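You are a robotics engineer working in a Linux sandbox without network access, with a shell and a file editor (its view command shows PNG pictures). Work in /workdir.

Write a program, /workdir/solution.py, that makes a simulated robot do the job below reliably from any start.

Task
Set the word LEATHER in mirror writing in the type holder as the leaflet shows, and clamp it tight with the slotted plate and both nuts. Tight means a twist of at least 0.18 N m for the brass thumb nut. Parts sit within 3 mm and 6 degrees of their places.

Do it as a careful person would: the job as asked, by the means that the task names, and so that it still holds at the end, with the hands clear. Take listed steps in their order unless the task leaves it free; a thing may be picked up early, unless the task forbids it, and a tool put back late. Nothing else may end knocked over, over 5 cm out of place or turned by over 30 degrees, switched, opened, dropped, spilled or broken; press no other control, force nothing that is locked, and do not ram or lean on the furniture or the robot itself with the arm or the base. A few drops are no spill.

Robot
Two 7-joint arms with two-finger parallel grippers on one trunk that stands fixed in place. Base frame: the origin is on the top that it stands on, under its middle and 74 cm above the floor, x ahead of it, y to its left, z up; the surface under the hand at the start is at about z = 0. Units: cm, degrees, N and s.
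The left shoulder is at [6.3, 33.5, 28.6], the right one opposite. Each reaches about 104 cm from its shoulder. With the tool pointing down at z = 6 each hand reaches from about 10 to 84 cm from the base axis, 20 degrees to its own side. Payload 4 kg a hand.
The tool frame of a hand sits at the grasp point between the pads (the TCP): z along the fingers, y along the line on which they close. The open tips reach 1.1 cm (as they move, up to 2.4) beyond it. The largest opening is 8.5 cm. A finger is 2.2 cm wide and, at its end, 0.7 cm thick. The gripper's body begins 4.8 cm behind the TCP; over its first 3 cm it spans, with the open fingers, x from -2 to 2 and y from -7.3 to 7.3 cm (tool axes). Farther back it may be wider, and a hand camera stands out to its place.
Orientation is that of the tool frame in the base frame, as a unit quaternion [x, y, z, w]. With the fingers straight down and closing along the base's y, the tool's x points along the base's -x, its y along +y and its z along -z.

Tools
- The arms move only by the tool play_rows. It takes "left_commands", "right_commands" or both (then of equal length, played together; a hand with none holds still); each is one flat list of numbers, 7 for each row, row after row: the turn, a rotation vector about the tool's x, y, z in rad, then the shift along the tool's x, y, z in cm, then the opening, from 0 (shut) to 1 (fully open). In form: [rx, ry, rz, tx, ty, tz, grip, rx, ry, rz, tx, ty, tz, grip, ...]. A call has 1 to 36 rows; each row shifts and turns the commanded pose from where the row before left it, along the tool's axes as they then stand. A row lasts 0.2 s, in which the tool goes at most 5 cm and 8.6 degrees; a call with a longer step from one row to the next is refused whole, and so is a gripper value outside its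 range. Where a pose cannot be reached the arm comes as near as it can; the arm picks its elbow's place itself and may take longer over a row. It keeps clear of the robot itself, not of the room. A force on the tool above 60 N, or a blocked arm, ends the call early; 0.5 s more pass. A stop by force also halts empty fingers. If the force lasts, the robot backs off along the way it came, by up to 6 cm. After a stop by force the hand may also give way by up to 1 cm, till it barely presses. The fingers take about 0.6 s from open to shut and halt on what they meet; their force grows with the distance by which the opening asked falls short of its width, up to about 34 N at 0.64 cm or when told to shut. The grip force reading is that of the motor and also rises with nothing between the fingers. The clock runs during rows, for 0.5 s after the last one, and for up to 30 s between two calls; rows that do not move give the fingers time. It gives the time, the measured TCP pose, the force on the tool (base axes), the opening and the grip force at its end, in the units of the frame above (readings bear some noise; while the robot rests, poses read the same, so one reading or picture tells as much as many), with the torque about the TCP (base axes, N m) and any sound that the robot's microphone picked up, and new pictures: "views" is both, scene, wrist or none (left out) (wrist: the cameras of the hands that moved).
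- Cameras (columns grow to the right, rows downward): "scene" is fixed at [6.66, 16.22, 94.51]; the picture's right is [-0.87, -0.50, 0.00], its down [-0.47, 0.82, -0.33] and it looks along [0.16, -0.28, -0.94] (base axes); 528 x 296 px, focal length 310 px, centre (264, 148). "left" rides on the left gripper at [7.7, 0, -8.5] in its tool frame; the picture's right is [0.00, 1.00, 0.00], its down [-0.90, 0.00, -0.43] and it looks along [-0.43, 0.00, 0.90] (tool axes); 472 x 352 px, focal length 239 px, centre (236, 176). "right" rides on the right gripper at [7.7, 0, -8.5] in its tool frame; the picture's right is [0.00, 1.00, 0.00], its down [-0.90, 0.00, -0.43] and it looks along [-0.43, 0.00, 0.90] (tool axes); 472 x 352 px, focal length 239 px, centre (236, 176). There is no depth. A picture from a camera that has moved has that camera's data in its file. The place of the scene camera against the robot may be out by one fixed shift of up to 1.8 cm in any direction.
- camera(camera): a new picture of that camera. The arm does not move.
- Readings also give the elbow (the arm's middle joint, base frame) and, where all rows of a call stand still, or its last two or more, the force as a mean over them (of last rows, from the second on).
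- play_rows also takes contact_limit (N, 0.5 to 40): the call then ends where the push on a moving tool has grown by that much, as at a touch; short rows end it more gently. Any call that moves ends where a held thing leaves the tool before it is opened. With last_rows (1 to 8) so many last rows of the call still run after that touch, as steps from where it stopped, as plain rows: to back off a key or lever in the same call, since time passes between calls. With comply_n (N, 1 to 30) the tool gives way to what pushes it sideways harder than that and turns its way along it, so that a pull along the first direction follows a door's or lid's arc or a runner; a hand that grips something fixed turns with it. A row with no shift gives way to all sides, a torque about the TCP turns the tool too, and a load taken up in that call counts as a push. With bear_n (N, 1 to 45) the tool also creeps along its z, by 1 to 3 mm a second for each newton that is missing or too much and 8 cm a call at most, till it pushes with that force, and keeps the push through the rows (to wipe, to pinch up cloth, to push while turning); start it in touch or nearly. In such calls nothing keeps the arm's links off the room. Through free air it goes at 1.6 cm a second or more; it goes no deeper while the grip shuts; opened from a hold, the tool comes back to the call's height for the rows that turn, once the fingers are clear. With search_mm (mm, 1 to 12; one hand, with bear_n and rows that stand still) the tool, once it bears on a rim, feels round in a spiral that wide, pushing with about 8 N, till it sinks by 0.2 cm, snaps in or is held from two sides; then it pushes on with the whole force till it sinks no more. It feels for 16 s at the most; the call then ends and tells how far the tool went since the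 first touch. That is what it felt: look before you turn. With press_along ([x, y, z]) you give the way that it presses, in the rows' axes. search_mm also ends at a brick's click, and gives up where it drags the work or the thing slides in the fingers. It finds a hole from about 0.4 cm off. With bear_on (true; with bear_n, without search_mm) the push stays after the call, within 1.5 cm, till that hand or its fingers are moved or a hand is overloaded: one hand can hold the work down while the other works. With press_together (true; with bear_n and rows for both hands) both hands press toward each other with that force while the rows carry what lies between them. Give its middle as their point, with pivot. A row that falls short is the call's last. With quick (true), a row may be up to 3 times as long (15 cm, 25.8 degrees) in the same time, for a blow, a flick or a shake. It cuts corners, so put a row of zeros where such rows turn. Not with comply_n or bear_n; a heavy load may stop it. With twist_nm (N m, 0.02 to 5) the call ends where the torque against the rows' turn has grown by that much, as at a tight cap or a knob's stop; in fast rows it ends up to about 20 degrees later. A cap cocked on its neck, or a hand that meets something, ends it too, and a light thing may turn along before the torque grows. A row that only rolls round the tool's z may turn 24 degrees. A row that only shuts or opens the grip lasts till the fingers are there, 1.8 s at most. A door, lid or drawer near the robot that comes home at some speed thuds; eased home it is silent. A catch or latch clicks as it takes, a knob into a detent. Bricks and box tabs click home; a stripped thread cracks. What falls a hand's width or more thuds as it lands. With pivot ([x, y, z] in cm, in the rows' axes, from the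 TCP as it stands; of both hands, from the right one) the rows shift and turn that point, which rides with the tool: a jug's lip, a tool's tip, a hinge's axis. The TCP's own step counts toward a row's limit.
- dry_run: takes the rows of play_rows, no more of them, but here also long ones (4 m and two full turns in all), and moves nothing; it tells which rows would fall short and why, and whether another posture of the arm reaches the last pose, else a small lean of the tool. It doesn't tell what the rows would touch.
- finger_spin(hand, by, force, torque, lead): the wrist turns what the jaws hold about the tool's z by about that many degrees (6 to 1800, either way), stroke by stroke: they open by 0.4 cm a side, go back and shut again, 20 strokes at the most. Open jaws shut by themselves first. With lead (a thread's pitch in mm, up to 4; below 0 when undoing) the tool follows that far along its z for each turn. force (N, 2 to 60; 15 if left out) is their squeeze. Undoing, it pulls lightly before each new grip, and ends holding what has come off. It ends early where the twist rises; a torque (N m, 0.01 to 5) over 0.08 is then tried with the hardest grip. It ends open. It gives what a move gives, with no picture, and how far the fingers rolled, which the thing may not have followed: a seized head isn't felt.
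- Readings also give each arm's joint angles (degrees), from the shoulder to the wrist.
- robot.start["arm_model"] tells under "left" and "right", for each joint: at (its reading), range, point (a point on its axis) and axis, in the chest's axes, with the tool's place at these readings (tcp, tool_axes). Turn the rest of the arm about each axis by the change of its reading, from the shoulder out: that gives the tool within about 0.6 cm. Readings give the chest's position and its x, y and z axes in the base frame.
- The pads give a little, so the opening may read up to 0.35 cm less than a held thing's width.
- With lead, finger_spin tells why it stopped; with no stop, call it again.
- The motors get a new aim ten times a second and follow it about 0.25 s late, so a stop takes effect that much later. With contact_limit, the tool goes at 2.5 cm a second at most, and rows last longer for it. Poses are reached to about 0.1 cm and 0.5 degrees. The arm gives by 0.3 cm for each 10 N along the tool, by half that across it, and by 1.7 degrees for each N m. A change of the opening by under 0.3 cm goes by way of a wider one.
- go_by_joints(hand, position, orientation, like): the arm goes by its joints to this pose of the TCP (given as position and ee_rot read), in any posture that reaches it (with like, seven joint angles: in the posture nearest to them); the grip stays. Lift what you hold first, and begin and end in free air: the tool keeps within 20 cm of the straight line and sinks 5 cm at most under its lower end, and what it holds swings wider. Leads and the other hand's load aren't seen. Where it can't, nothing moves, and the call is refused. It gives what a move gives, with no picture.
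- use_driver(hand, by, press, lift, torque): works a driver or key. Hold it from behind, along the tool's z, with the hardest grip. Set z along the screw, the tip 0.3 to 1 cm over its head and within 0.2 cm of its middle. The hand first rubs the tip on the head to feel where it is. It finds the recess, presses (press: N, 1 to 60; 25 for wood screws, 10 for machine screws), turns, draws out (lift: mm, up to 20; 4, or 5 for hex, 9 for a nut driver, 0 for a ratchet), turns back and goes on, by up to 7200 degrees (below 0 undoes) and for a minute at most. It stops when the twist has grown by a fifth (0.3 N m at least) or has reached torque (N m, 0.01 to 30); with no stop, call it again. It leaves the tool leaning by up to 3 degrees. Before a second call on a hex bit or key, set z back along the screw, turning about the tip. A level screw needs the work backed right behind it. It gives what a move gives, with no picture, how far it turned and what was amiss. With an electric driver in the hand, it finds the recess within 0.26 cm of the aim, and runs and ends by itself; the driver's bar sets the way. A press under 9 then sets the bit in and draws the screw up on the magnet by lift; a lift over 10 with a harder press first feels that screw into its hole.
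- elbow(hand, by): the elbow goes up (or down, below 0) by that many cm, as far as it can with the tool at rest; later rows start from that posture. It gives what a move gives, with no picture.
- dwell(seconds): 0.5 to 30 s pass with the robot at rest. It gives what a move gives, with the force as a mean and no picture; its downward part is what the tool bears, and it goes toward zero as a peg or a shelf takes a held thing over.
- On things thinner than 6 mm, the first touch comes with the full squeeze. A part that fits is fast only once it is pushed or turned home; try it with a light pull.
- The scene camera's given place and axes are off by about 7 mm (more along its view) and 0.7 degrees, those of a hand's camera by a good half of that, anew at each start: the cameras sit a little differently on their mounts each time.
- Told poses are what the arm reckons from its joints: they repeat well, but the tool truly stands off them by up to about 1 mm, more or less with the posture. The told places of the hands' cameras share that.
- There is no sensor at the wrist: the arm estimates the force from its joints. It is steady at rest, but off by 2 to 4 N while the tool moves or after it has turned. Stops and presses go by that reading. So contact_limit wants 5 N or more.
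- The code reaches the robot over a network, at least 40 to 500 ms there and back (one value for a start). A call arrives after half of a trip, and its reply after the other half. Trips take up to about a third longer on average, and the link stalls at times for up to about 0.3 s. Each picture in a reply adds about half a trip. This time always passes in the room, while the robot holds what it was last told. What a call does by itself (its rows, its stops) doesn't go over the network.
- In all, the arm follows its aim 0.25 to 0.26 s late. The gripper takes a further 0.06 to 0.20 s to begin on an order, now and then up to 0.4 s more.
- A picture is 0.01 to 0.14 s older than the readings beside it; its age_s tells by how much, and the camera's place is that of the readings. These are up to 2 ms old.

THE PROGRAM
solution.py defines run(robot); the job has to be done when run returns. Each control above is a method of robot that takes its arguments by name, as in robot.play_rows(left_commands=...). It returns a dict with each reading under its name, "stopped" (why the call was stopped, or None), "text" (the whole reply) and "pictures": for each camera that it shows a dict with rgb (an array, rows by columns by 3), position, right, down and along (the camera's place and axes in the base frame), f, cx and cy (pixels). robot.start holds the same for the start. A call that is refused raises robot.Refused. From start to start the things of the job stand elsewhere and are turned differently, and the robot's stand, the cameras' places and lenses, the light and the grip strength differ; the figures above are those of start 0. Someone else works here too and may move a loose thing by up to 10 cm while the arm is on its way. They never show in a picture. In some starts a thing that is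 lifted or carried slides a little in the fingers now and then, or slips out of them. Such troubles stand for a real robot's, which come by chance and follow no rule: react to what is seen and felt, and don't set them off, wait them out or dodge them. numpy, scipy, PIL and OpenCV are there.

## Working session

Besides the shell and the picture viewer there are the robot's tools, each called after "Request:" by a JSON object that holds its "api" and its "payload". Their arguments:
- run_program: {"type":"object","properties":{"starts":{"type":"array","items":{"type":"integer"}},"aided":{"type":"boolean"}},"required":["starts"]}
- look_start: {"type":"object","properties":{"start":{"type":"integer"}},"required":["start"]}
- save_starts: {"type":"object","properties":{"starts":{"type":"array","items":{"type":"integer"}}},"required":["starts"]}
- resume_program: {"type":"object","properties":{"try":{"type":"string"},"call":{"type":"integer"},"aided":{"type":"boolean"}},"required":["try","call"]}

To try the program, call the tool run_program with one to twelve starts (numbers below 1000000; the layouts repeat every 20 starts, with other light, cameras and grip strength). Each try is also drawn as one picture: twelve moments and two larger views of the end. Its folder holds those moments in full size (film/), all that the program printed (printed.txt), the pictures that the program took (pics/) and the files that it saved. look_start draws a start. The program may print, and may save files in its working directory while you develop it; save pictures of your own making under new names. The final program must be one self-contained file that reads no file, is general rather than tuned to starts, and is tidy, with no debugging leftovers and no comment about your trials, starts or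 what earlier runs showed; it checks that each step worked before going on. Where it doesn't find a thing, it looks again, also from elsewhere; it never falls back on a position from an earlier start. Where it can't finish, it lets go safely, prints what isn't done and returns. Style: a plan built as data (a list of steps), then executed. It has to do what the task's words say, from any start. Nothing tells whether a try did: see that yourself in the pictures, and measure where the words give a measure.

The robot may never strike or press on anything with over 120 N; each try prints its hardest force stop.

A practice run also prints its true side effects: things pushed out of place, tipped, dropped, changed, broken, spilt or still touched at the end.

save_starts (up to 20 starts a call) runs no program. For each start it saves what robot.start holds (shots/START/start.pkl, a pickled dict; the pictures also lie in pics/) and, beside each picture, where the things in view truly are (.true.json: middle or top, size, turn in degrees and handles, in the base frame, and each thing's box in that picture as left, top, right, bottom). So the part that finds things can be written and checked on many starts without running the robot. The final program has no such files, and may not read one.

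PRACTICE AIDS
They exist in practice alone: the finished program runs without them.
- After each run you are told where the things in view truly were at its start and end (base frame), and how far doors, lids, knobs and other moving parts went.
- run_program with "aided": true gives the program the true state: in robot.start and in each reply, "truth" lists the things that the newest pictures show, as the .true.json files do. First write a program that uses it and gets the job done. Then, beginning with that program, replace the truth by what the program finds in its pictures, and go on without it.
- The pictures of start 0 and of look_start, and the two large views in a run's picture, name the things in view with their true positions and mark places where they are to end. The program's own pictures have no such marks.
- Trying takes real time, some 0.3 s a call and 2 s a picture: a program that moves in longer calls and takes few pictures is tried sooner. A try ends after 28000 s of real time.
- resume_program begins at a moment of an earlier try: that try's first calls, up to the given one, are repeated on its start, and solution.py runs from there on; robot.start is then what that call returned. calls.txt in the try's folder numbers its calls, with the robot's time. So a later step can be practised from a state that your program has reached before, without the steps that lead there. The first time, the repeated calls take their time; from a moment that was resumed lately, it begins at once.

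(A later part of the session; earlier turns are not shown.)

```bash
cd /workdir; cat src/f_grasp.py src/g_job.py
```

```text
# ------------------------------------------------------------------- seats and grasp plans

@dataclass(frozen=True)
class Seat:
    """Where a part belongs, in the holder's frame."""
    kind: str
    x: float
    z: float

    def pose(self, yaw=0):
        return flat(self.x, 0, self.z, yaw)

    def near(self, part, holder):
        x, y, z = put(inv(holder @ self.pose()), part.pose[:3, 3])
        return part.kind == self.kind and max(np.hypot(x, y), z) < 0.5

    def ways_in(self, tool):
        """The like poses in which the part can be put in, with the tool here in the part's frame."""
        def suits(tool):
            if self.kind == NUT:
                return norm(tool[:2, 3]) < 0.1
            if self.kind == PLATE:
                return abs(tool[0, 3]) < 2 and abs(tool[1, 3]) < 0.1
            off_neighbour = tool[0, 3] + 1.2 < FONT[self.kind][0] / 2
            return abs(tool[1, 1]) > 0.9 and off_neighbour and tool[2, 3] < 4.2

        return [self.pose(yaw) for yaw in range(0, 360, PERIOD[self.kind])
                if lean(tool @ DOWN) < 1 and suits(turn(z=yaw) @ tool)]


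def type_seats():
    """The types lie packed against the pocket's first end; the last one sits amid the play."""
    widths = np.array([FONT[letter][0] for letter in WORD])
    places = POCKET_END - np.cumsum(widths + 0.01) + widths / 2
    places[-1] = (places[-1] + widths[-1] / 2 - POCKET_END) / 2
    return [Seat(letter, x, POCKET_FLOOR) for letter, x in zip(WORD, places)]


TYPE_SEATS = type_seats()
PLATE_SEAT = Seat(PLATE, 0, HOLDER_HEIGHT)
NUT_SEATS = [Seat(NUT, x, STUD_HEIGHT - 0.43) for x in (STUD_X, -STUD_X)]
SEATS = TYPE_SEATS + [PLATE_SEAT] + NUT_SEATS

QUARTER_TURNS = [turn(*vector) for vector in Rotation.create_group("O").as_rotvec(degrees=True)]
PAD = grid(1.05, 1.85, 0.1).reshape(-1, 3)[:, [0, 2, 1]] - (0, 0, 1.85)


@dataclass
class Grasp:
    """The tool's pose in the part's frame, the part's width there and the opening to come with."""
    tool: np.ndarray
    width: float
    opening: float
    cost: float = 0.0
    width_doubt: float = 0.3

    def room(self, part, boxes):
        points = np.vstack([hand_points(self.opening), hand_points(self.width)])
        points = put(part.pose @ self.tool, points)
        return clearance(points, boxes) if points[:, 2].min() > 0.03 else 0


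def holds_across(part, frame, half, tilt):
    """Grasps on one pair of a part's faces, by depth, offset and opening; the firmest first."""
    width = round(2 * half[1], 1)
    offsets = {PLATE: (1.5, 3, 4), NUT: (0.4, 0.8)}.get(part.kind, (abs(1.25 - half[0]), 0.9, 1.3))
    face = half * (0.3, 1, 1) if part.kind == NUT and not part.fallen else half
    grasps = []
    for depth, offset in product((1.6, 1.1, 0.8, 0.45, 0.35), np.r_[0, offsets, np.negative(offsets)]):
        tip = shift(offset, 0, depth - half[2] - 1.1 * abs(np.sin(np.radians(tilt)))) @ turn(y=tilt)
        area = (abs(put(tip, PAD)) < face).all(1).sum() / 100
        if depth < 2 * half[2] - 0.01 and area > 0.3:
            cost = 0.7 / area + 0.3 * abs(offset) + abs(frame[1, 3]) + abs(tilt) / 60
            grasps += [Grasp(frame @ tip @ shift(z=-tips(width)), width, width + play, cost + extra)
                       for play, extra in ((min(1.6, 1.3 * width), 0), (0.7, 0.4))]
    return sorted(grasps, key=lambda grasp: grasp.cost)


def grasp_frames(kind):
    """Each way to face the part squarely: the tool's axes at its middle, its half sizes on them."""
    for spin, quarter in product(range(0, 90, PERIOD[kind]), QUARTER_TURNS):
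        pieces = solids(kind)[:1]
        if kind == PLATE:
            pieces = pieces + PLATE_RAILS
        elif kind == NUT:
            pieces = [box(NUT_RADIUS, NUT_RADIUS, (0, NUT_HEIGHT))]
        elif kind in FONT and abs(quarter[2, 1]) > 0.5:
            pieces = [box(*pieces[0].half[:2], (0, TYPE_HEIGHT))]
        elif kind in FONT and abs(quarter[1, 1]) > 0.5 and quarter[2, 2] > -0.5:
            pieces = solids(kind)
        for held in pieces:
            yield held.pose @ turn(z=spin) @ quarter, held.half @ abs(quarter[:3, :3])


def grasps_for(bench, part, tilts, suits=lambda tool: True):
    """For each attitude of the tool, the grasp that best keeps clear of the things round the part."""
    near, frames = bench.things_near(part), list(grasp_frames(part.kind))
    steepest = min(lean(part.pose @ frame @ DOWN) for frame, _ in frames)
    for (frame, sides), tilt in product(frames, tilts):
        if lean(part.pose @ frame @ DOWN) > steepest + 1 or sides[1] > 3:
            continue
        over_foot = part.kind in FONT and abs(frame[1, 1]) > 0.5 and sides[1] < 1
        foot = part.boxes()[1:] if over_foot else []
        best = None
        for grasp in holds_across(part, frame, sides, tilt):
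            if (best and grasp.cost + 0.4 > best.cost) or not suits(grasp.tool):
                continue
            room = grasp.room(part, near + foot)
            grasp.cost += 0.2 / np.clip(room, 0.01, 0.5)
            if room > 0.08 and (not best or grasp.cost < best.cost):
                best = grasp
        if best:
            yield best


def blunt_grasps(bench, part):
    """Wide grasps from above, which leave it to the fingers to square a hemmed-in part."""
    near, height = bench.things_near(part), part.corners()[:, 2].max() - 0.7 + tips(2.0)
    for yaw, offset in product(range(0, 360, 10), (0, 0.5, -0.5)):
        tool = flat(*part.middle[:2], height, yaw) @ shift(offset) @ DOWN
        grasp = Grasp(inv(part.pose) @ tool, 2.0, 4.4, 6 + abs(offset), 1.2)
        room = grasp.room(part, near)
        if room > 0.08:
            grasp.cost += 0.2 / room
            yield grasp


def free_spots(bench, part):
    """Bare places on the table; first the roomy ones near the part that both arms reach."""
    spots = put(bench.holder @ shift(y=4), grid(30, 20, 2).reshape(-1, 3))
    patches = spots[:, None] + grid(2, 2, 1).reshape(-1, 3) * (4 if part.kind == PLATE else 1)
    bare = np.max([view.at(view.bare_table, patches) for view in bench.overviews], axis=0).mean(1)
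    room = np.min([one.distance(spots) for one in bench.low_things(part)]
                  + [one.distance(spots) - 4 for one in bench.tall_things()], axis=0)
    reach = np.array([norm((spots - arm.foot)[:, :2], axis=1) for arm in (bench.arm, bench.idle)])
    strain = np.maximum(abs(reach - 50) - 18, 0).sum(0)
    cost = norm((spots - part.middle)[:, :2], axis=1) + 8 * strain - 5 * room.clip(0, 7) - 100 * bare
    for place in bench.used_places:
        cost += 12 * (norm((spots - place)[:, :2], axis=1) < 6)
    return spots[room > 3][np.argsort(cost[room > 3])][:60:4]


def can_go_on(bench, pose, low):
    """Whether an arm can come at a part in this pose in the way that its next move needs."""
    bulk, bearing = hand_points(4.0), np.degrees(np.arctan2(pose[1, 2], pose[0, 2]))
    if abs(pose[2, 2]) < 0.5:
        tools = [flat(*pose[:2, 3], 1.2, bearing + yaw) @ turn(y=55) @ shift(z=3.5) @ DOWN
                 for yaw in (-8, 8)]
    else:
        tools = [flat(*pose[:2, 3], 3.5, heading(pose) + yaw) @ DOWN for yaw in (0, 180)]
    return (all(clearance(put(tool, bulk), low) > 0.2 for tool in tools)
            and any(all(bench.effort(arm, tool, bulk) < np.inf for tool in tools)
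                    for arm in (bench.arm, bench.idle)))


def standing_places(bench, arm, part, grasp, attitude):
    """Poses on the bare table at which the arm can leave the part in this attitude."""
    bulk, things = hand_points(grasp.opening), bench.low_things(part) + bench.tall_things()
    lying = Part(part.kind, attitude)
    attitude = shift(*-lying.middle[:2], -lying.corners()[:, 2].min()) @ attitude
    if lean(attitude @ grasp.tool @ DOWN) > 62 or put(attitude @ grasp.tool, bulk)[:, 2].min() < 0.03:
        return
    across = grasp.tool @ turn(z=90)
    unturned = heading(part.pose @ across) - heading(attitude @ across)
    points = np.vstack([put(grasp.tool, bulk), surface(solids(part.kind), 1.5)])
    for spot, yaw in product(free_spots(bench, part), sorted(range(-180, 180, 20), key=abs)):
        pose = flat(*spot[:2], 0, unturned + yaw) @ attitude
        if (clearance(put(pose, points), things) > 0.8 and bench.effort(arm, pose @ grasp.tool, bulk) < np.inf
                and abs(bench.posture(arm, pose @ grasp.tool)[6]) < 130):
            yield pose


def way_in(bench, arm, seat, grasp):
    """Of the seat's like poses, the one that twists this arm least, or None."""
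    postures = [(bench.posture(arm, bench.holder @ pose @ grasp.tool), pose)
                for pose in seat.ways_in(grasp.tool)]
    postures = [(abs(joints[6]), pose) for joints, pose in postures if joints is not None]
    return min(postures, key=itemgetter(0))[1] if postures else None


def attitudes(part, grasp):
    """(cost, attitude) to leave the part in: upright, or else on its way to that.

    A nut may be left leaning, so that it settles flat.
    """
    if part.kind == NUT:
        steps = [(cost, grasp.tool @ turn(y=s * angle) @ inv(grasp.tool))
                 for cost, angle in ((2, 25), (2.5, 45), (5, 90)) for s in (-1, 1)]
    else:
        steps = [(5, pose) for s in (-1, 1) for pose in (turn(y=90 * s), turn(x=98 * s))]
    return [(1.5, turn())] + (steps + [(8, part.pose)] if part.fallen else [])


def plan_move(bench, part, seat):
    """(arm, grasp, goal, direct): into the seat, or else to where the part can be taken better."""
    options = []
    props = bench.placed_boxes() if part.kind == PLATE else bench.fixtures()
    if part.kind == seat.kind and not part.rough and lean(part.pose) < 1 and part.clear_of(props, 0.5):
        options += [(grasp.cost, grasp, None) for grasp in grasps_for(bench, part, [0], seat.ways_in)]
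    for grasp in grasps_for(bench, part, (0, 35, -35, 55, -55) if part.fallen else (0, 20, -20)):
        options += [(grasp.cost + extra, grasp, attitude) for extra, attitude in attitudes(part, grasp)]
    if part.kind != PLATE:
        options += [(grasp.cost + 8, grasp, part.pose) for grasp in blunt_grasps(bench, part)]
    options = [(cost + change, arm, grasp, attitude) for cost, grasp, attitude in options
               for change, arm in ((0, bench.arm), (0.8, bench.idle))]
    makeshifts, low = [], bench.low_things(part)
    for _, arm, grasp, attitude in sorted(options, key=itemgetter(0)):
        if len(makeshifts) > 500:
            break
        if bench.effort(arm, part.pose @ grasp.tool, hand_points(grasp.opening)) == np.inf:
            continue
        if attitude is None:
            goal = way_in(bench, arm, seat, grasp)
            if goal is not None:
                return arm, grasp, goal, True
            continue
        for goal in standing_places(bench, arm, part, grasp, attitude):
            makeshifts.append((arm, grasp, goal, False))
            if can_go_on(bench, goal, low):
                return makeshifts[-1]
    if makeshifts:
        return makeshifts[0]
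    bench.barred.clear()
    raise Trouble(f"there is no way to take hold of the {part.kind}")


# ------------------------------------------------------------------------- handling parts

# N m, both well over the 0.18 that counts as tight. The lesser is for fingers that keep slipping.
TORQUE, LESSER_TORQUE = 0.26, 0.22


def pick(bench, part, grasp):
    """Take hold of the part, after a last look from just above it."""
    arm, tool = bench.arm, part.pose @ grasp.tool
    arm.grip(grasp.opening)
    bench.travel(tool)
    over = part.corners()[:, 2].max() + 1 - put(tool, hand_points(grasp.opening))[:, 2].min()
    arm.move(shift(z=max(over, 2.5)) @ tool)
    view = bench.masked(arm.look())
    if part.rough:
        pose = part.pose if brass_match(view, part.middle)(part) > 0.2 else None
    else:
        pose = refit([view], part, (*LEVEL, 2), AROUND, 0.06)
    if pose is None or apart(pose[:3, 3], part.pose[:3, 3]) > 0.6:
        raise Trouble(f"the {part.kind} is no longer where it was")
    part.pose, tool = pose, pose @ grasp.tool
    if arm.feel(tool) and arm.aim[2, 3] > tool[2, 3] + 0.25:
        bench.barred.append(tool)
        raise Trouble(f"the fingers met something beside the {part.kind}")
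    arm.grip(0)
    if abs(arm.width - grasp.width) > grasp.width_doubt + 0.35 * part.rough:
        bench.barred.append(tool)
        raise Trouble(f"the fingers did not close on the {part.kind}")
    bench.loose.remove(part)
    bench.taken_from, arm.load = part.pose, Part(part.kind, inv(grasp.tool), rough=part.rough)


def sight_load(arm, view, doubt, tries):
    """Measure anew where the held part sits in the fingers. Gives how far that is from before."""
    before = arm.load.pose
    pose = refit([view], Part(arm.load.kind, view.tool @ before), doubt, tries, 0.12)
    if pose is not None:
        arm.load.pose = inv(view.tool) @ pose
    return norm((arm.load.pose - before)[:3, 3])


def lift(arm):
    if arm.feel(shift(z=2) @ arm.aim, 0.5, 15):
        arm.grip(arm.width + 0.8)
        raise Trouble("the part does not come free")


def lower_over(bench, tool):
    """Go to just above everything on the table, over this pose of the tool."""
    arm = bench.arm
    if arm.load and arm.load.kind != PLATE:
        bench.carry(tool)
    else:
        bench.travel(tool)
    low = shift(z=FREE_HEIGHT - put(tool, arm.bulk())[:, 2].min()) @ tool
    if arm.aim[2, 3] > low[2, 3] + 0.5:
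        arm.move(low)


def let_go(arm):
    arm.grip(arm.width + 0.8)
    arm.rise(3.5)


def set_down(bench, pose):
    """Leave the held part on the table at this pose."""
    arm = bench.arm
    tool = pose @ inv(arm.load.pose)
    lower_over(bench, tool)
    if not arm.feel(shift(z=1) @ tool, 0.5):
        arm.feel(shift(z=-0.3) @ tool, 0.15, 6)
    bench.loose.append(Part(arm.load.kind, pose, 1.0, arm.load.rough))
    bench.used_places.append(pose[:3, 3])
    let_go(arm)


def insert(bench, seat, goal):
    """Aim the held part at its seat by sight, and feel it in."""
    arm = bench.arm
    aside = shift(-0.3 if seat.kind in FONT else 0)
    lower_over(bench, bench.holder @ aside @ goal @ inv(arm.load.pose))
    view = arm.look()
    doubt = (0.3, 0.1, 0.2, 0.05, 3, 1) if seat.kind == PLATE else (0.02, 0.02, 0.3, 0.01, 0.01, 0.01)
    if sight_load(arm, view, doubt, np.outer((0, 0.25, 0.5, 0.75), (0, 0, -1))) > 0.7:
        raise Slip(f"the {seat.kind} has slid in the fingers")
    holder = bench.sight_holder([view], [one.at(view.tool) for one in arm.load.boxes()])
    tool, beside = (holder @ way @ goal @ inv(arm.load.pose) for way in (shift(), aside))
    high, proud = {PLATE: (2.5, 0.5), NUT: (0.9, 0.14)}.get(seat.kind, (0.9, 0.35))
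    touched = arm.feel(shift(z=high + 0.1) @ beside, 0.4) or arm.feel(shift(z=high) @ tool, 0.4)
    if not touched:
        arm.feel(shift(z=-0.3) @ tool, 0.15, 6)
    if arm.measured()[2, 3] > tool[2, 3] + proud:
        arm.play([arm.aim] * 2, bear_n=8, search_mm=3)
    if arm.measured()[2, 3] > tool[2, 3] + proud:
        bench.word_in_doubt |= seat.kind != NUT
        raise Trouble(f"the {seat.kind} does not go in")
    bench.loose.append(Part(seat.kind, holder @ goal, 1.0))
    if seat.kind == NUT:
        arm.spin(720, TORQUE)
    let_go(arm)


def look_at_seat(bench, seat, ahead=0):
    return bench.look_at(put(bench.holder, (seat.x + ahead, 0, seat.z + 0.5)))


def in_seat(bench, seat, views):
    """The part that the views show rightly in this seat, in the holder's frame, or None."""
    holder = bench.sight_holder(views)
    part = bench.settled(views, Part(seat.kind, holder @ seat.pose()))
    if part is None:
        return None
    pose = inv(holder) @ part.pose
    square = lean(pose) < 3 and (seat.kind == NUT or abs(heading(pose)) < 6)
    near = apart(pose[:3, 3], (seat.x, 0)) < 0.3 and pose[2, 3] < seat.z + 0.35
    return Part(seat.kind, pose) if square and near else None


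def proofread(bench, seats):
    """See that these types sit right. From one that does not, the word counts as not set."""
    views = []
    for seat in seats:
        for ahead in (None, -1.8, 0.5):
            views = views if ahead is None else look_at_seat(bench, seat, ahead)
            if views and in_seat(bench, seat, views):
                break
        else:
            for later in TYPE_SEATS[TYPE_SEATS.index(seat):]:
                if later in bench.placed and PLATE_SEAT not in bench.placed:
                    bench.loose.append(Part(later.kind, bench.holder @ bench.placed.pop(later).pose, 1.0))
            raise Trouble(f"the {seat.kind} does not sit right")


def advance(bench, seat):
    """Make one move toward filling the seat, or see that it is filled."""
    part = bench.find(seat.kind)
    if seat.near(part, bench.holder):
        seated = in_seat(bench, seat, bench.last_views[:2])
        if seated:
            bench.loose.remove(part)
            bench.placed[seat], bench.used_places = seated, []
            return
    arm, grasp, goal, direct = plan_move(bench, part, seat)
    if direct and bench.word_in_doubt:
        bench.word_in_doubt = False
        proofread(bench, [seat for seat in TYPE_SEATS if seat in bench.placed])
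    bench.use(arm)
    pick(bench, part, grasp)
    if direct:
        sight_load(arm, arm.look(), (*LEVEL, 0.01), AROUND[:1])
    lift(arm)
    if direct:
        insert(bench, seat, goal)
    else:
        set_down(bench, goal)


# -------------------------------------------------------------------------------- the job

def park_arms(bench):
    for arm in (bench.arm, bench.idle):
        arm.swing(arm.park, arm.parked)


def survey(bench):
    """Find and measure the holder, then whatever stands round it."""
    views = []
    for places in OVERVIEWS:
        views += bench.look_over(places)
        bench.leaflet = find_leaflet(views)
        bench.holder = next((pose for pose in map(find_holder, views) if pose is not None), None)
        if bench.holder is not None and bench.leaflet:
            break
    if bench.holder is None:
        raise Trouble("the type holder is not to be seen")
    bench.take_stock(bench.calibrate(views))


def set_part(bench, seat):
    """Fill this seat, and first any earlier one whose part has been upset."""
    for due in SEATS[:SEATS.index(seat) + 1]:
        for _ in range(10):
            if due not in bench.placed:
                advance(bench, due)
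        if due not in bench.placed:
            raise Trouble(f"the {due.kind} is still not in its place")


def check_word(bench):
    set_part(bench, TYPE_SEATS[-1])
    proofread(bench, TYPE_SEATS)


def tighten(bench, seat, times):
    """Turn the nut until it has taken the torque so many times, each from a fresh grip."""
    grasp = Grasp(shift(z=tips(2.5) - 0.1) @ DOWN, 2.5, 3.8)
    ways = [(arm, way_in(bench, arm, seat, grasp)) for arm in (bench.arm, bench.idle)]
    arm, goal = next(((arm, goal) for arm, goal in ways if goal is not None), (None, None))
    if arm is None:
        raise Trouble("neither arm reaches the nut")
    bench.use(arm)
    for torque in [TORQUE] * 2 * times + [LESSER_TORQUE] * 4:
        arm.grip(grasp.opening)
        lower_over(bench, bench.holder @ goal @ grasp.tool)
        if arm.feel(bench.sight_holder([arm.look()]) @ goal @ grasp.tool):
            raise Trouble("the fingers do not get round the nut")
        times -= arm.spin(900, torque)
        arm.rise(3.5)
        if not times:
            return
    raise Trouble("the nut does not take the torque")


def check_clamp(bench):
    for seat in NUT_SEATS:
        nut = in_seat(bench, seat, look_at_seat(bench, seat))
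        if not nut or nut.pose[2, 3] > HOLDER_HEIGHT + PLATE_HEIGHT + 0.35:
            raise Trouble("a nut is not down on the plate")


def withdraw(bench):
    bench.travel(bench.arm.park)


PLAN = [
    ("raise both arms", park_arms, ()),
    ("survey the table", survey, ()),
    *[(f"set the {seat.kind} type", set_part, (seat,)) for seat in TYPE_SEATS],
    ("proofread the word", check_word, ()),
    ("lay on the slotted plate", set_part, (PLATE_SEAT,)),
    ("start the right nut", set_part, (NUT_SEATS[0],)),
    ("start the left nut", set_part, (NUT_SEATS[1],)),
    ("tighten the left nut", tighten, (NUT_SEATS[1], 3)),
    ("tighten the right nut", tighten, (NUT_SEATS[0], 3)),
    ("try the left nut again", tighten, (NUT_SEATS[1], 1)),
    ("see that both nuts are down", check_clamp, ()),
    ("proofread the clamped word", check_word, ()),
]
ATTEMPTS, REPEATS = 25, 5


def recover(bench):
    """Leave the working hand empty and slack, and look where a part has fallen."""
    arm = bench.arm
    if arm.load:
        poses = standing_places(bench, arm, Part(arm.load.kind, arm.aim @ arm.load.pose),
                                Grasp(inv(arm.load.pose), arm.width, arm.width + 0.8), turn())
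        set_down(bench, next(poses, bench.taken_from))
    elif arm.opening == 0:
        let_go(arm)
    if arm.lost:
        lost, arm.lost = arm.lost, None
        bench.word_in_doubt |= PLATE_SEAT not in bench.placed and not lost.clear_of(bench.placed_boxes(), 7)
        if lost.kind == PLATE:
            bench.enter(lost)
        else:
            bench.take_stock(bench.look_at(lost.middle, PLATE_VIEWS, 16))


def carry_out(bench, name, action, arguments):
    """Try a step until it has worked, or keeps failing in the same way. Gives whether it has."""
    troubles = Counter()
    for _ in range(ATTEMPTS):
        try:
            recover(bench)
            action(bench, *arguments)
            return True
        except (Trouble, bench.robot.Refused, np.linalg.LinAlgError, cv2.error) as trouble:
            print(f"Trying to {name}: {trouble}")
            troubles[str(trouble)] += not isinstance(trouble, Slip)
            if troubles[str(trouble)] == REPEATS:
                break
    return False


def run(robot):
    bench, undone = Bench(robot), list(PLAN)
    while undone and carry_out(bench, *undone[0]):
        undone.pop(0)
    carry_out(bench, "take the hands clear", withdraw, ())
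    print("Not done: " + "; ".join(step[0] for step in undone) if undone else "LEATHER is set and clamped.")
```

```bash
cd /workdir; cat src/d_arm.py; cat dev/build.sh; cat src/z_log.py
```

```text
# ----------------------------------------------------------------------------------- arms

class Trouble(Exception):
    """A step went wrong in a way that another attempt may put right."""


class Slip(Trouble):
    """A held part moved in the fingers or fell out of them."""


class Arm:
    """One arm: its kinematics, its moves, its camera and what it holds."""

    def __init__(self, robot, hand):
        model, chest = robot.start["arm_model"][hand], np.array(robot.start["chest position"])
        self.robot, self.hand, self.reply = robot, hand, robot.start
        self.points, self.axes = model["point"] + chest, np.array(model["axis"])
        self.rest, self.limits = np.array(model["at"]), np.array(model["range"])
        self.tool = nudge(np.r_[model["tcp"] + chest, angles(np.transpose(model["tool_axes"]))])
        self.foot, self.side = self.points[0], np.sign(self.points[0][1])
        self.park = flat(52, 30 * self.side, 60, 180 - 4 * self.side) @ turn(y=45) @ DOWN
        self.parked = next(self.postures(self.park))
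        self.parked_links = self.links(self.parked)
        self.aim, self.opening, self.load = self.measured(), WIDE_OPEN, None
        self.camera, self.holder = Camera(robot.start["pictures"][hand], self.aim), None
        self.lost = None

    def reading(self, name):
        return np.array(self.reply[f"{self.hand}_{name}"], float)

    def measured(self):
        rotation = Rotation.from_quat(self.reading("ee_rot")).as_rotvec(degrees=True)
        return nudge(np.r_[self.reading("position"), rotation])

    @property
    def joints(self):
        return self.reading("joint angles")

    @property
    def width(self):
        return round(float(self.reading("grip_width")), 1)

    def bulk(self):
        """Points all over the hand and what it holds, in the tool's frame."""
        held = [surface(self.load.boxes(), 1.5)] if self.load else []
        return np.vstack([hand_points(self.width)] + held)

    def raised(self, pose, height):
        """The tool's pose, lifted if need be till nothing of its bulk is under this height."""
        return shift(z=max(height - put(pose, self.bulk())[:, 2].min(), 0)) @ pose

    def chain(self, joints):
        """The tool's pose, and a point and the axis of each joint."""
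        pose, points, axes = np.eye(4), [], []
        for point, axis, angle in zip(self.points, self.axes, joints - self.rest):
            points.append(put(pose, point))
            axes.append(pose[:3, :3] @ axis)
            hinge = turn(*axis * angle)
            hinge[:3, 3] = point - hinge[:3, :3] @ point
            pose = pose @ hinge
        return pose @ self.tool, np.array(points), np.array(axes)

    def links(self, joints):
        """Points along the middle of the arm, from the shoulder to the fingers."""
        tool, points, _ = self.chain(joints)
        ends = [points[1], points[3], points[5], tool[:3, 3]]
        return np.vstack([np.linspace(a, b, 10) for a, b in zip(ends, ends[1:])])

    def solve(self, pose, joints):
        """Joint angles for the pose, found from these with the third one kept, or None."""
        joints, free = np.array(joints, float), [0, 1, 3, 4, 5, 6]
        for _ in range(25):
            tool, points, axes = self.chain(joints)
            miss = np.r_[pose[:3, 3] - tool[:3, 3], angles(pose @ inv(tool)) / 2]
            if norm(miss) < 0.05:
                return wrap(joints)
            slopes = np.c_[np.radians(np.cross(axes, tool[:3, 3] - points)), axes / 2][free]
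            step = np.linalg.solve(slopes @ slopes.T + np.eye(6) / 1e4, slopes @ miss)
            joints[free] += step * min(1, 30 / abs(step).max())
        return None

    def postures(self, pose):
        """Joint angles that reach the pose with ease: elbow up, then swung away from the mast."""
        x, y, _ = put(pose, (0, 0, -31)) - self.foot
        bearing, sense = np.degrees(np.arctan2(y, x)), self.axes[0][2]
        joints = np.array([sense * bearing, 20, 0, 100, 0, 60, sense * wrap(heading(pose) - bearing)])
        for swing in (0, -25, -50):
            joints = self.solve(pose, np.r_[joints[:2], swing, joints[3:]])
            if joints is None:
                return
            spare = np.minimum(joints - self.limits[:, 0], self.limits[:, 1] - joints)
            if spare.min() > 9 and joints[3] > 25 and abs(joints[5]) > 10:
                yield joints

    def call(self, name, **arguments):
        """Work a control. Gives why it stopped, if it did."""
        before = self.reading("position")
        self.reply = getattr(self.robot, name)(**arguments)
        stopped = self.reply["stopped"] or ""
        if stopped or name != "play_rows" or "bear_n" in arguments:
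            self.aim = self.measured()
        if self.load and ("left the tool" in stopped or self.width < 0.6):
            x, y, _ = (before + self.reading("position")) / 2
            self.lost, self.load = Part(self.load.kind, flat(x, y)), None
            raise Slip(f"the {self.lost.kind} slipped out of the fingers")
        return stopped

    def play(self, poses, **options):
        for first in range(0, len(poses), 36):
            rows = []
            for pose in poses[first:first + 36]:
                step, self.aim = inv(self.aim) @ pose, pose
                rows += np.r_[np.radians(angles(step)), step[:3, 3], self.opening / WIDE_OPEN].tolist()
            stopped = self.call("play_rows", **{f"{self.hand}_commands": rows}, **options)
            if stopped:
                return stopped
        return ""

    def glide(self, goal, pace=1.5, **options):
        """Go straight to a pose that is turned little. A short last row lands it closely."""
        way = inv(self.aim) @ goal
        way = np.r_[way[:3, 3], angles(way)]
        length = max(norm(way[:3]), norm(way[3:]) / 5, 0.01)
        shares = np.linspace(0, 1, int(length / pace) + 2)[1:]
        if min(length, pace) > 0.6:
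            shares = np.r_[shares * (1 - 0.3 / length), 1]
        return self.play([self.aim @ nudge(way * share) for share in shares], **options)

    def feel(self, goal, pace=0.3, force=8):
        """Go slowly toward the pose. Gives whether a touch ended the move."""
        return bool(self.glide(goal, pace, contact_limit=force))

    def move(self, goal):
        if norm((goal - self.aim)[:3, 3]) > 0.3:
            self.arrive(goal, self.glide(goal))

    def rise(self, by):
        self.move(shift(z=by) @ self.aim)

    def swing(self, goal, joints):
        stopped = self.call("go_by_joints", hand=self.hand, position=goal[:3, 3].tolist(),
                            orientation=Rotation.from_matrix(goal[:3, :3]).as_quat().tolist(),
                            like=joints.tolist())
        self.arrive(goal, stopped)

    def arrive(self, goal, stopped):
        self.aim = self.measured()
        if stopped or norm(self.aim[:3, 3] - goal[:3, 3]) > 0.8:
            raise Trouble(f"the {self.hand} arm did not get where it was sent: {stopped or 'fell short'}")
        self.aim = goal

    def grip(self, opening):
        if opening > 0:
            self.load = None
        if opening != self.opening:
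            self.opening = opening
            self.play([self.aim])

    def spin(self, by, torque):
        """Screw a nut down. Gives whether it took the torque."""
        self.load = None
        stopped = self.call("finger_spin", hand=self.hand, by=by, force=15, torque=torque, lead=1)
        self.opening = self.width
        self.grip(max(self.width, 3.6))
        return "rose to the torque" in stopped

    def look(self):
        self.play([self.aim], views="wrist")
        pictures = self.reply["pictures"] or self.robot.camera(camera=self.hand)["pictures"]
        view = View(pictures[self.hand], self.camera, self.width)
        self.aim = view.tool
        return view
cd /workdir; if [ "$1" = final ]; then cat src/[a-y]_*.py > solution.py; else cat src/[a-z]_*.py $1 > solution.py; fi; python -m py_compile solution.py && wc -l solution.py; rm -rf __pycache__


# ---- development wrapper
import pickle, time, traceback
np.set_printoptions(precision=2, suppress=True, linewidth=220)
_LOG = {'file': 'log.txt', 'calls': [], 'robot': None, 'depth': 0}
def _log(*a):
    with open(_LOG['file'], 'a') as f: f.write(f"{len(_LOG['calls']):3d} " + ' ' * _LOG['depth'] + ' '.join(map(_fmt, a)) + '\n')
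def _fmt(x):
    if isinstance(x, np.ndarray) and x.shape == (4, 4):
        t = lean(x @ DOWN) if x[2, 2] < -.3 else lean(x)
        return f"<{x[0,3]:.2f} {x[1,3]:.2f} {x[2,3]:.2f} y{heading(x):.1f}" + (f" t{t:.1f}" if t > .05 else '') + ('v>' if x[2, 2] < -.3 else '>')
    if isinstance(x, Part): return {SPOT: '?', STRANGER: '!'}.get(x.kind, x.kind) + _fmt(x.pose)
    if isinstance(x, list) and len(x) > 2 and isinstance(x[0], Box): return ''
    if isinstance(x, Box): return 'Box' + _fmt(x.pose) + str(x.half)
    if isinstance(x, Grasp): return f"Grasp({_fmt(x.tool)} w{x.width} o{x.opening:.1f} c{x.cost:.2f})"
    if isinstance(x, Arm): return x.hand
    if isinstance(x, View): return f"V{getattr(x, 'n', '')}"
    if isinstance(x, Seat): return f"Seat({x.kind} {x.x:.2f})"
    if isinstance(x, Bench): return ''
    if isinstance(x, (list, tuple)): return '[' + ' '.join(map(_fmt, x)) + ']'
    if isinstance(x, np.ndarray): return str(x.round(1).tolist())
    if isinstance(x, float): return f"{x:.2f}"
    return str(x)
def _traced(f, name, entry=False):
    def g(*a, **k):
        if entry: _log('>', name, *a)
        _LOG['depth'] += 1; t = time.process_time()
        try: r = f(*a, **k)
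        except Trouble as e:
            if not hasattr(e, 'told'): e.told = 1; _log('TROUBLE', name, e, f'({time.process_time() - t:.1f}s)')
            raise
        finally: _LOG['depth'] -= 1
        if not entry: _log(name, *a, '->', r, f"({time.process_time() - t:.1f}s)")
        return r
    return g
for _n in 'find_holder find_leaflet find_board fit_fallen find_sloping_plate plan_move in_seat'.split(): globals()[_n] = _traced(globals()[_n], _n)
for _n in 'pick insert set_down'.split(): globals()[_n] = _traced(globals()[_n], _n, True)
for _n in 'examine settled route'.split(): setattr(Bench, _n, _traced(getattr(Bench, _n), _n))
def _wrap(owner, name, after):
    f = owner[name] if isinstance(owner, dict) else getattr(owner, name)
    def g(*a, **k):
        r = f(*a, **k); after(r, *a); return r
    owner.__setitem__(name, g) if isinstance(owner, dict) else setattr(owner, name, g)
_wrap(Bench, 'take_stock', lambda r, b, *a: _log('stock', b.loose))
_wrap(Bench, 'calibrate', lambda r, b, *a: _log('calibrated', b.arm, b.holder, b.arm.camera.mount[:3, 3], angles(b.arm.camera.mount)))
_wrap(Bench, 'sight_holder', lambda r, b, v, *a: _log('holder', v, r))
_wrap(Arm, 'look', lambda r, a: setattr(r, 'n', len(_LOG['calls']) - 1))
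_wrap(globals(), 'sight_load', lambda r, a, v, *d: _log('load', v, a.load, 'at', v.tool @ a.load.pose, 'moved', r))
_carry_out = carry_out
def carry_out(bench, name, *a):
    _LOG['bench'] = bench; _log('STEP', name, 't', bench.arm.reply['time'])
    return _carry_out(bench, name, *a)
class _Spy:
    def __init__(s, robot): s.robot, s.start, s.Refused = robot, robot.start, robot.Refused
    def __getattr__(s, name):
        def call(**k):
            if len(_LOG['calls']) > _LOG.get('limit', 1000): raise SystemError('call limit')
            try: r = getattr(s.robot, name)(**k)
            except s.robot.Refused as e:
                _log('REFUSED', name, *[np.array(b) for b in k.values() if isinstance(b, list)], str(e)[:60]); _LOG['calls'].append((name, k, str(e))); raise
            h = k.get('hand') or ('left' if 'left_commands' in k else 'right')
            if r.get('stopped') or name == 'finger_spin' or 'bear_n' in k:
                _log(name, {a: b for a, b in k.items() if 'commands' not in a and a not in ('position', 'orientation', 'like')}, np.array(r[h + '_position']), np.array(r[h + '_force']), r[h + '_grip_width'],
                     [l[:70] for l in r['text'].split('\n') if not l.startswith(('left_', 'right_', 'time', 'chest')) and 'allow a turn' not in l and 'head pan' not in l])
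            if r.get('truth') and r.get('pictures') and h + '_position' in r:
                near = [f"{t['name'].replace('letter ', '')[:5]}{t['centre']}{t['yaw']}/{t['tilt']}" for t in r['truth'] if apart(t['centre'], r[h + '_position']) < 2]
                if near: _log('   truth', *near)
            _LOG['calls'].append((name, k, r))
            return r
        return call
_run = run
_print = print
def print(*a, **k):
    _print(*a, **k)
    if a and str(a[0]).startswith(('Trying', 'Not done')): _log('PRINT', *a)
def run(robot):
    try: _run(_Spy(robot))
    except Exception: _log(traceback.format_exc()); raise
    finally:
        b = _LOG.get('bench'); _log('END t', b.arm.reply['time'], 'cpu', time.process_time())
        if _LOG['file'] == 'log.txt':
            pickle.dump((robot.start, _LOG['calls'], {a.hand: (a.camera.mount, a.camera.table_hue, a.holder) for a in (b.arm, b.idle)}), open('calls.pkl', 'wb'))
```

```bash
cd /workdir/dev; timeout 300 python fake.py "[0]" "[('drop','plate')]" 2>&1 | tail -20 | cut -c1-220
```

```text
== 0
Trying to lay on the slotted plate: the plate slipped out of the fingers
Trying to lay on the slotted plate: there is no way to take hold of the plate
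Trying to lay on the slotted plate: there is no way to take hold of the plate
Trying to lay on the slotted plate: there is no way to take hold of the plate
Trying to lay on the slotted plate: there is no way to take hold of the plate
Trying to lay on the slotted plate: there is no way to take hold of the plate
Not done: lay on the slotted plate; start the right nut; start the left nut; tighten the left nut; tighten the right nut; try the left nut again; see that both nuts are down; proofread the clamped word
sim 532 real 40 calls 301 pics 93 grabs 8 hits 0
```

```bash
cd /workdir/dev; grep -n -A40 "STEP lay on" /tmp/fake0.txt | cut -c1-230 | head -50; cat fake.py
```

```text
144:228 STEP lay on the slotted plate t 407
145-236  find_sloping_plate [V229 V231 V233 V235] [25.0, 21.5, 1.6]  -> plate<25.00 21.50 1.41 y10.0> (2.9s)
146-236 examine  plate<24.99 21.50 1.37 y10.0 t0.1> -> plate<25.00 21.50 1.41 y10.0> (3.3s)
147-236 plan_move  plate<25.00 21.50 1.41 y10.0> Seat(plate 0.00) -> [right Grasp(<0.00 0.00 2.34 y0.0v> w4.0 o5.6 c1.07) <0.00 0.00 2.23 y180.0> True] (0.1s)
148-247 calibrated right <25.01 4.49 0.00 y-90.1> [0.3, 0.2, -0.2] [-0.4, -0.1, 0.1]
149-247 > pick  plate<25.00 21.50 1.41 y10.0> Grasp(<0.00 0.00 2.34 y0.0v> w4.0 o5.6 c1.07)
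150-254 load V253 plate<0.02 -0.01 2.34 y-0.0v> at <25.02 21.52 1.40 y9.9> moved 0.02
151-255 > insert  Seat(plate 0.00) <0.00 0.00 2.23 y180.0>
152-256  EVENT plate<24.53 15.31 2.52 y37.0 t38.5> 0.09 -0.79
153-256  go_by_joints {'hand': 'right'} [25.0, 4.5, 7.8] [0.0, 0.0, 0.0] 0 [the held thing left the tool]
154-257  TROUBLE insert the plate slipped out of the fingers (0.1s)
155-257 PRINT Trying to lay on the slotted plate: the plate slipped out of the fingers
156-268  find_sloping_plate [V261 V263 V265 V267] [25.0, 13.0, 0.2]  -> plate<24.53 15.30 2.49 y37.0 t38.6> (2.8s)
157-268 examine  plate<25.00 12.99 0.00 y0.0> -> plate<24.53 15.30 2.49 y37.0 t38.6> (3.2s)
158-268  TROUBLE plan_move there is no way to take hold of the plate (0.2s)
159-268 PRINT Trying to lay on the slotted plate: there is no way to take hold of the plate
160-276  find_sloping_plate [V269 V271 V273 V275] [24.4, 15.4, 2.7]  -> plate<24.53 15.31 2.49 y36.9 t38.5> (2.8s)
161-276 examine  plate<24.53 15.30 2.49 y37.0 t38.6> -> plate<24.53 15.31 2.49 y36.9 t38.5> (3.2s)
162-276  TROUBLE plan_move there is no way to take hold of the plate (0.2s)
163-276 PRINT Trying to lay on the slotted plate: there is no way to take hold of the plate
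164-284  find_sloping_plate [V277 V279 V281 V283] [24.4, 15.4, 2.7]  -> plate<24.53 15.31 2.49 y36.9 t38.5> (2.8s)
165-284 examine  plate<24.53 15.31 2.49 y36.9 t38.5> -> plate<24.53 15.31 2.49 y36.9 t38.5> (3.1s)
166-284  TROUBLE plan_move there is no way to take hold of the plate (0.2s)
167-284 PRINT Trying to lay on the slotted plate: there is no way to take hold of the plate
168-292  find_sloping_plate [V285 V287 V289 V291] [24.4, 15.4, 2.7]  -> plate<24.53 15.30 2.49 y36.9 t38.5> (2.8s)
169-292 examine  plate<24.53 15.31 2.49 y36.9 t38.5> -> plate<24.53 15.30 2.49 y36.9 t38.5> (3.2s)
170-292  TROUBLE plan_move there is no way to take hold of the plate (0.2s)
171-292 PRINT Trying to lay on the slotted plate: there is no way to take hold of the plate
172-300  find_sloping_plate [V293 V295 V297 V299] [24.4, 15.4, 2.7]  -> plate<24.53 15.31 2.49 y36.9 t38.5> (2.9s)
173-300 examine  plate<24.53 15.30 2.49 y36.9 t38.5> -> plate<24.53 15.31 2.49 y36.9 t38.5> (3.3s)
174-300  TROUBLE plan_move there is no way to take hold of the plate (0.2s)
175-300 PRINT Trying to lay on the slotted plate: there is no way to take hold of the plate
176-300 STEP take the hands clear t 528
177-301 PRINT Not done: lay on the slotted plate; start the right nut; start the left nut; tighten the left nut; tighten the right nut; try the left nut again; see that both nuts are down; proofread the clamped word
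178-301 END t 532 cpu 40.47
"""Kinematic stand-in for the robot, to shake out logic errors."""
import os; os.environ['OMP_NUM_THREADS']=os.environ['OPENBLAS_NUM_THREADS']='1'
import lib
from lib import *
cv2.setNumThreads(1)
exec(compile(open('/workdir/src/z_log.py').read(),'/workdir/src/z_log.py','exec'),lib.__dict__)
def world(st):
    T=start_truth(st)
    for f in glob.glob(f'/workdir/runs/007_start{20+st%20}/shots.pkl'):
        for s in pickle.load(open(f,'rb')): T+=[t for t in s['truth'] if all(apart(t['centre'],u['centre'])>1 for u in T)]
    parts=[];W={'leaflet':dict(centre=[61,4],yaw=-90)}
    for t in T:
        k=kind_of(t); c=np.array(t['centre'],float); W[k]=t
        if k in FONT or k in('nut','plate'):
            if k=='plate': c[2]=1.65
            if k=='nut': c[2]=.55
            parts.append(Part(k,flat(*c,t['yaw'])@turn(y=t['tilt'])@shift(z=-{'nut':.55,'plate':.25}.get(k,1.4))))
    bx,by=W['type board']['centre'][:2]
    H=flat(round((bx-11.5)/5)*5,round((by+.5)/5)*5-.5,0,-90); B=BOARD.at(flat(bx,by,0,W['type board']['yaw']))
    L=box(21.3,(0,30),(-.3,0)).at(flat(*W['leaflet']['centre'][:2],0,W['leaflet']['yaw'])@shift(y=-9)@turn(x=60))
    R=[b.at(flat(*W['plate']['centre'][:2],0,W['plate']['yaw'])) for b in PLATE_REST]
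    return parts,H,B,L,R
class Fake:
    class Refused(Exception): pass
    def __init__(s,st,events=()):
        s.start=pickle.load(open(f'/workdir/shots/{st%20}/start.pkl','rb')); s.parts,s.H,s.B,s.L,s.R=world(st); s.rng=np.random.default_rng(st); s.t=0; s.events=list(events); s.grabs=0
        s.k={h:Arm(s,h) for h in('left','right')}; s.pose={h:a.measured() for h,a in s.k.items()}; s.q={h:a.joints for h,a in s.k.items()}; s.w={h:8.5 for h in s.k}; s.held={h:None for h in s.k}
        s.mount={h:nudge(s.rng.normal(0,.25,6)) for h in s.k}; s.turned={}
        s.tex=cv2.resize((s.rng.random((40,56))>.3).astype(np.float32),(430,300),interpolation=cv2.INTER_CUBIC)
    def fixed(s): return [b.at(s.H) for b in HOLDER+[RED_BAR]]+[s.B,s.L]+s.R+MAST
    def render(s,h):
        told=s.pose[h]@CAMERA; C=told@s.mount[h]; eye=C[:3,3]; u,v=np.meshgrid(np.arange(472)-235.5,np.arange(352)-175.5); D=np.dstack([u/239,v/239,u*0+1])@C[:3,:3].T
        depth=np.where(D[...,2]<0,-eye[2]/np.minimum(D[...,2],-1e-6),1e6); im=np.zeros(D.shape)+(185,178,155)
        steel,wood,brass=(105,108,115),(165,115,65),(190,140,35)
        hb=[box(10.5,2.4,(0,1.6)),HOLDER[1]]+[b for k in(-1,1) for b in(box((5.14*k,10.5*k),2.4,(0,2.23)),box(10.5,(1.24*k,2.4*k),(0,2.23)))]+[Box(b.pose,b.half*(.6,.6,1)) for b in STUDS]
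        items=[(b.at(s.H),steel,None) for b in hb]+[(RED_BAR.at(s.H),(160,55,55),None),(s.B,wood,None),(s.L,(220,220,215),'leaf')]+[(b,wood,None) for b in s.R]+[(b,(50,50,55),None) for b in MAST[:-1]+[b.at(s.pose[h]) for b in finger_boxes(s.w[h])]]
        items+=[(b,(190,195,205) if p.kind=='plate' else brass,p) for p in s.parts for b in p.boxes()]
        for b,col,p in items:
            loc=put(inv(C),b.corners())
            if loc[:,2].max()<.5: continue
            if loc[:,2].min()<.5: x0,y0,x1,y1=0,0,472,352
            else: px=loc[:,:2]/loc[:,2:]*239+(236,176); x0,y0=np.clip(px.min(0)-1,0,999).astype(int); x1,y1=np.clip(px.max(0)+2,0,999).astype(int)
            d=D[y0:y1,x0:x1]
            if not d.size: continue
            t=b.entry(eye,eye+d); m=(t<depth[y0:y1,x0:x1])&(t>0); P=eye+d[m]*t[m][:,None]; l=put(inv(b.pose),P); ax=(abs(l)-b.half).argmax(1); c=np.outer(.7+.3*abs(b.pose[2,ax])+.08*abs(b.pose[0,ax]),col)
            if p=='leaf': c*=.3+.7*s.tex[np.clip((l[:,1]+15)*10,0,299).astype(int),np.clip((l[:,0]+21.3)*10,0,429).astype(int)][:,None]
            elif p:
                l=put(inv(p.pose),P)
                if p.kind=='plate':
                    ok=~(((abs(l[:,:2])<SLOT).all(1))|(np.hypot(abs(l[:,0])-8.6,l[:,1])<.37)); c=c[ok]; m[m]=ok
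                elif p.kind=='nut': c[norm(l[:,:2],axis=1)<.315]=(40,30,10)
                else: top=l[:,2]>2.699; c[top]=(40,38,35)+ink(p.kind,l[top],.03)[:,None]*(175,150,85)
            im[y0:y1,x0:x1][m]=c; depth[y0:y1,x0:x1][m]=t[m]
        im=np.clip(cv2.GaussianBlur(im,(0,0),.6)+s.rng.normal(0,1.2,im.shape),0,255).astype(np.uint8)
        return dict(rgb=im,position=told[:3,3],right=told[:3,0],down=told[:3,1],along=told[:3,2],f=239.,cx=236,cy=176)
    def reply(s,stopped=None,view=None,**k):
        r=dict(stopped=stopped,text=str(stopped),time=round(s.t),pictures={view:s.render(view)} if view else {},**k)
        for h in s.k: r.update({h+'_position':s.pose[h][:3,3],h+'_ee_rot':Rotation.from_matrix(s.pose[h][:3,:3]).as_quat(),h+'_grip_width':s.w[h],h+'_joint angles':s.q[h],h+'_force':np.zeros(3)})
        return r
    def put(s,h,pose):
        s.pose[h]=pose
        if s.held[h]: s.held[h][0].pose=pose@s.held[h][1]
    def rest_plate(s,p,xy,yaw):
        from scipy.optimize import linprog
        g=grid(10,2,.25).reshape(-1,3); g=g[~(abs(g[:,:2])<SLOT).all(1)]; F=flat(*xy,0,yaw); P=put(F,g); h=np.zeros(len(g))
        for b in s.fixed()[:4]+s.R+[b.at(s.H) for b in STUDS]+[b for o in s.parts if o is not p for b in o.boxes()]:
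            h=np.maximum(h,(b.distance(P+(0,0,b.pose[2,3]))<0)*b.corners()[:,2].max())
        a,bx,by=linprog([1,s.rng.normal(0,.01),s.rng.normal(0,.01)],-np.c_[g[:,2]+1,g[:,:2]],-h,bounds=(None,None)).x
        p.pose=F@shift(z=a)@turn(y=-np.degrees(np.arctan(bx)))@turn(x=np.degrees(np.arctan(by))); lib._log('EVENT',p,round(bx,2),round(by,2))
    def scatter(s,p,att):
        if p.kind=='plate':
            u=s.rng.uniform(); return s.rest_plate(p,(u*p.middle+(1-u)*s.was[:3,3])[:2]+s.rng.uniform(-1,1,2),heading(s.was)+u*wrap(heading(p.pose)-heading(s.was)))
        while True:
            q=Part(p.kind,turn(z=s.rng.uniform(0,360))@att); q.pose=shift(*p.middle[:2]+s.rng.uniform(-7,7,2),-q.corners()[:,2].min())@q.pose
            if clearance(surface(q.boxes(),.5),s.fixed()+[b for o in s.parts if o is not p for b in o.boxes()])>.1: p.pose=q.pose; lib._log('EVENT',p); return
    def go_by_joints(s,hand,position,orientation,like):
        h=hand; s.t+=1+abs(np.array(like)-s.q[h]).max()/20; s.q[h]=np.array(like); s.put(h,nudge(np.r_[position,Rotation.from_quat(orientation).as_rotvec(degrees=True)]))
        if s.held[h] and (('drop',s.grabs) in s.events or ('drop',s.held[h][0].kind) in s.events):
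            s.events=[e for e in s.events if e!=('drop',s.held[h][0].kind)]
            p=s.held[h][0]; s.held[h]=None; s.w[h]=0; s.scatter(p,[turn(y=90),turn(x=98),turn(y=180),turn()][s.rng.integers(3) if p.kind in FONT else 3 if p.kind=='plate' else 2*s.rng.integers(2)]); return s.reply('the held thing left the tool')
        if ('move',s.grabs) in s.events and not s.held[h]:
            for p in s.parts:
                if apart(p.middle,position)<2 and p.pose[2,3]<1: s.scatter(p,turn()); s.events.remove(('move',s.grabs)); break
        return s.reply()
    def play_rows(s,left_commands=None,right_commands=None,views=None,**k):
        h='left' if left_commands else 'right'; rows=np.reshape(left_commands or right_commands,(-1,7))
        if len(rows)>36 or norm(rows[:,:3],axis=1).max()>.15 or norm(rows[:,3:6],axis=1).max()>5 or rows[:,6].max()>1: raise s.Refused('long')
        s.t+=.5
        for row in rows:
            s.t+=.2; old=s.pose[h]; s.put(h,old@nudge(np.r_[row[3:6],np.degrees(row[:3])])); w=row[6]*8.5
            if w>0 and s.held[h] and s.held[h][0].kind!='plate' and s.held[h][0].corners()[:,2].min()<.7:
                p=s.held[h][0]; A=[turn(),turn(y=180),turn(y=90),turn(y=-90)]+([turn(x=98),turn(x=-98)] if p.kind in FONT else [turn(y=90)@turn(z=a) for a in range(0,360,30)] if abs(lean(p.pose)-90)<25 else [])
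                up=max((a[2,:3] for a in (A if p.kind in FONT or len(A)>4 else A[:2])),key=lambda u:u@p.pose[2,:3]); m=p.middle
                p.pose=turn(*Rotation.align_vectors([[0,0,1]],[p.pose[:3,:3]@up])[0].as_rotvec(degrees=True))@p.pose; p.pose=shift(*(m-p.middle)[:2],-p.corners()[:,2].min())@p.pose
            if w>0: s.held[h]=None; s.w[h]=w
            elif not s.held[h] and s.w[h]>0:
                was,s.w[h]=s.w[h],0
                for p in s.parts:
                    l=put(inv(s.pose[h]),surface(p.boxes() if p.kind!='plate' else [b.at(p.pose) for b in PLATE_RAILS],.15)); l=l[(abs(l[:,0])<1.1)&(abs(l[:,1])<was/2)&(l[:,2]<2.4)]
                    if len(l): s.w[h]=np.ptp(l[:,1]); s.held[h]=p,shift(y=-(l[:,1].max()+l[:,1].min())/2)@inv(s.pose[h])@p.pose; s.grabs+=1; s.was=p.pose; s.put(h,s.pose[h]); break
            if norm(row[:6])>1e-6:
                q=s.k[h].solve(s.pose[h],s.q[h]); s.q[h]=s.q[h] if q is None else q
                pts=put(s.pose[h],hand_points(round(s.w[h],1))); p=s.held[h] and s.held[h][0]
                hit=min(clearance(pts,s.fixed()+[b for o in s.parts if o is not p for b in (o.boxes() if o.kind!='plate' else [b.at(o.pose) for b in PLATE_RAILS])]),pts[:,2].min())<-.05
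                if hit: lib._log('HAND HIT',s.pose[h])
                if p: hit|=p.corners()[:,2].min()<-.05+({'nut':3.37,'plate':2.23}.get(p.kind,1.6) if HOLDER[0].at(s.H).distance(np.r_[p.middle[:2],1])<0 else 0) and s.pose[h][2,3]<old[2,3]
                if hit and 'contact_limit' in k: s.put(h,old); return s.reply('the force on the tool changed')
        return s.reply(view=h if views else None)
    def finger_spin(s,hand,by,**k):
        p=min(s.parts,key=lambda p:apart(p.middle,s.pose[hand][:3,3])); s.held[hand]=None; s.w[hand]=3.7; a=s.turned.get(p,0); d=min(by,2250-a); s.turned[p]=a+d; p.pose[2,3]=3.37-(a+d)/3600; s.t+=d/14
        return s.reply('the twist at the wrist rose to the torque asked for' if d<by else None,**{'fingers rolled':d})
if __name__=='__main__':
    for st in eval(sys.argv[1]):
        f=Fake(st,eval(sys.argv[2]) if len(sys.argv)>2 else ()); lib._LOG.update(file=f'/tmp/fake{st}.txt',calls=[]); open(lib._LOG['file'],'w'); t=time.time()
        print('==',st)
        try: lib.run(f)
        except Exception: import traceback; traceback.print_exc(limit=-4)
        print('sim',round(f.t),'real',round(time.time()-t),'calls',len(lib._LOG['calls']),'pics',sum(bool(c[2]['pictures']) for c in lib._LOG['calls']),'grabs',f.grabs,'hits',open(lib._LOG['file']).read().count('HAND HIT'),flush=True)
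```

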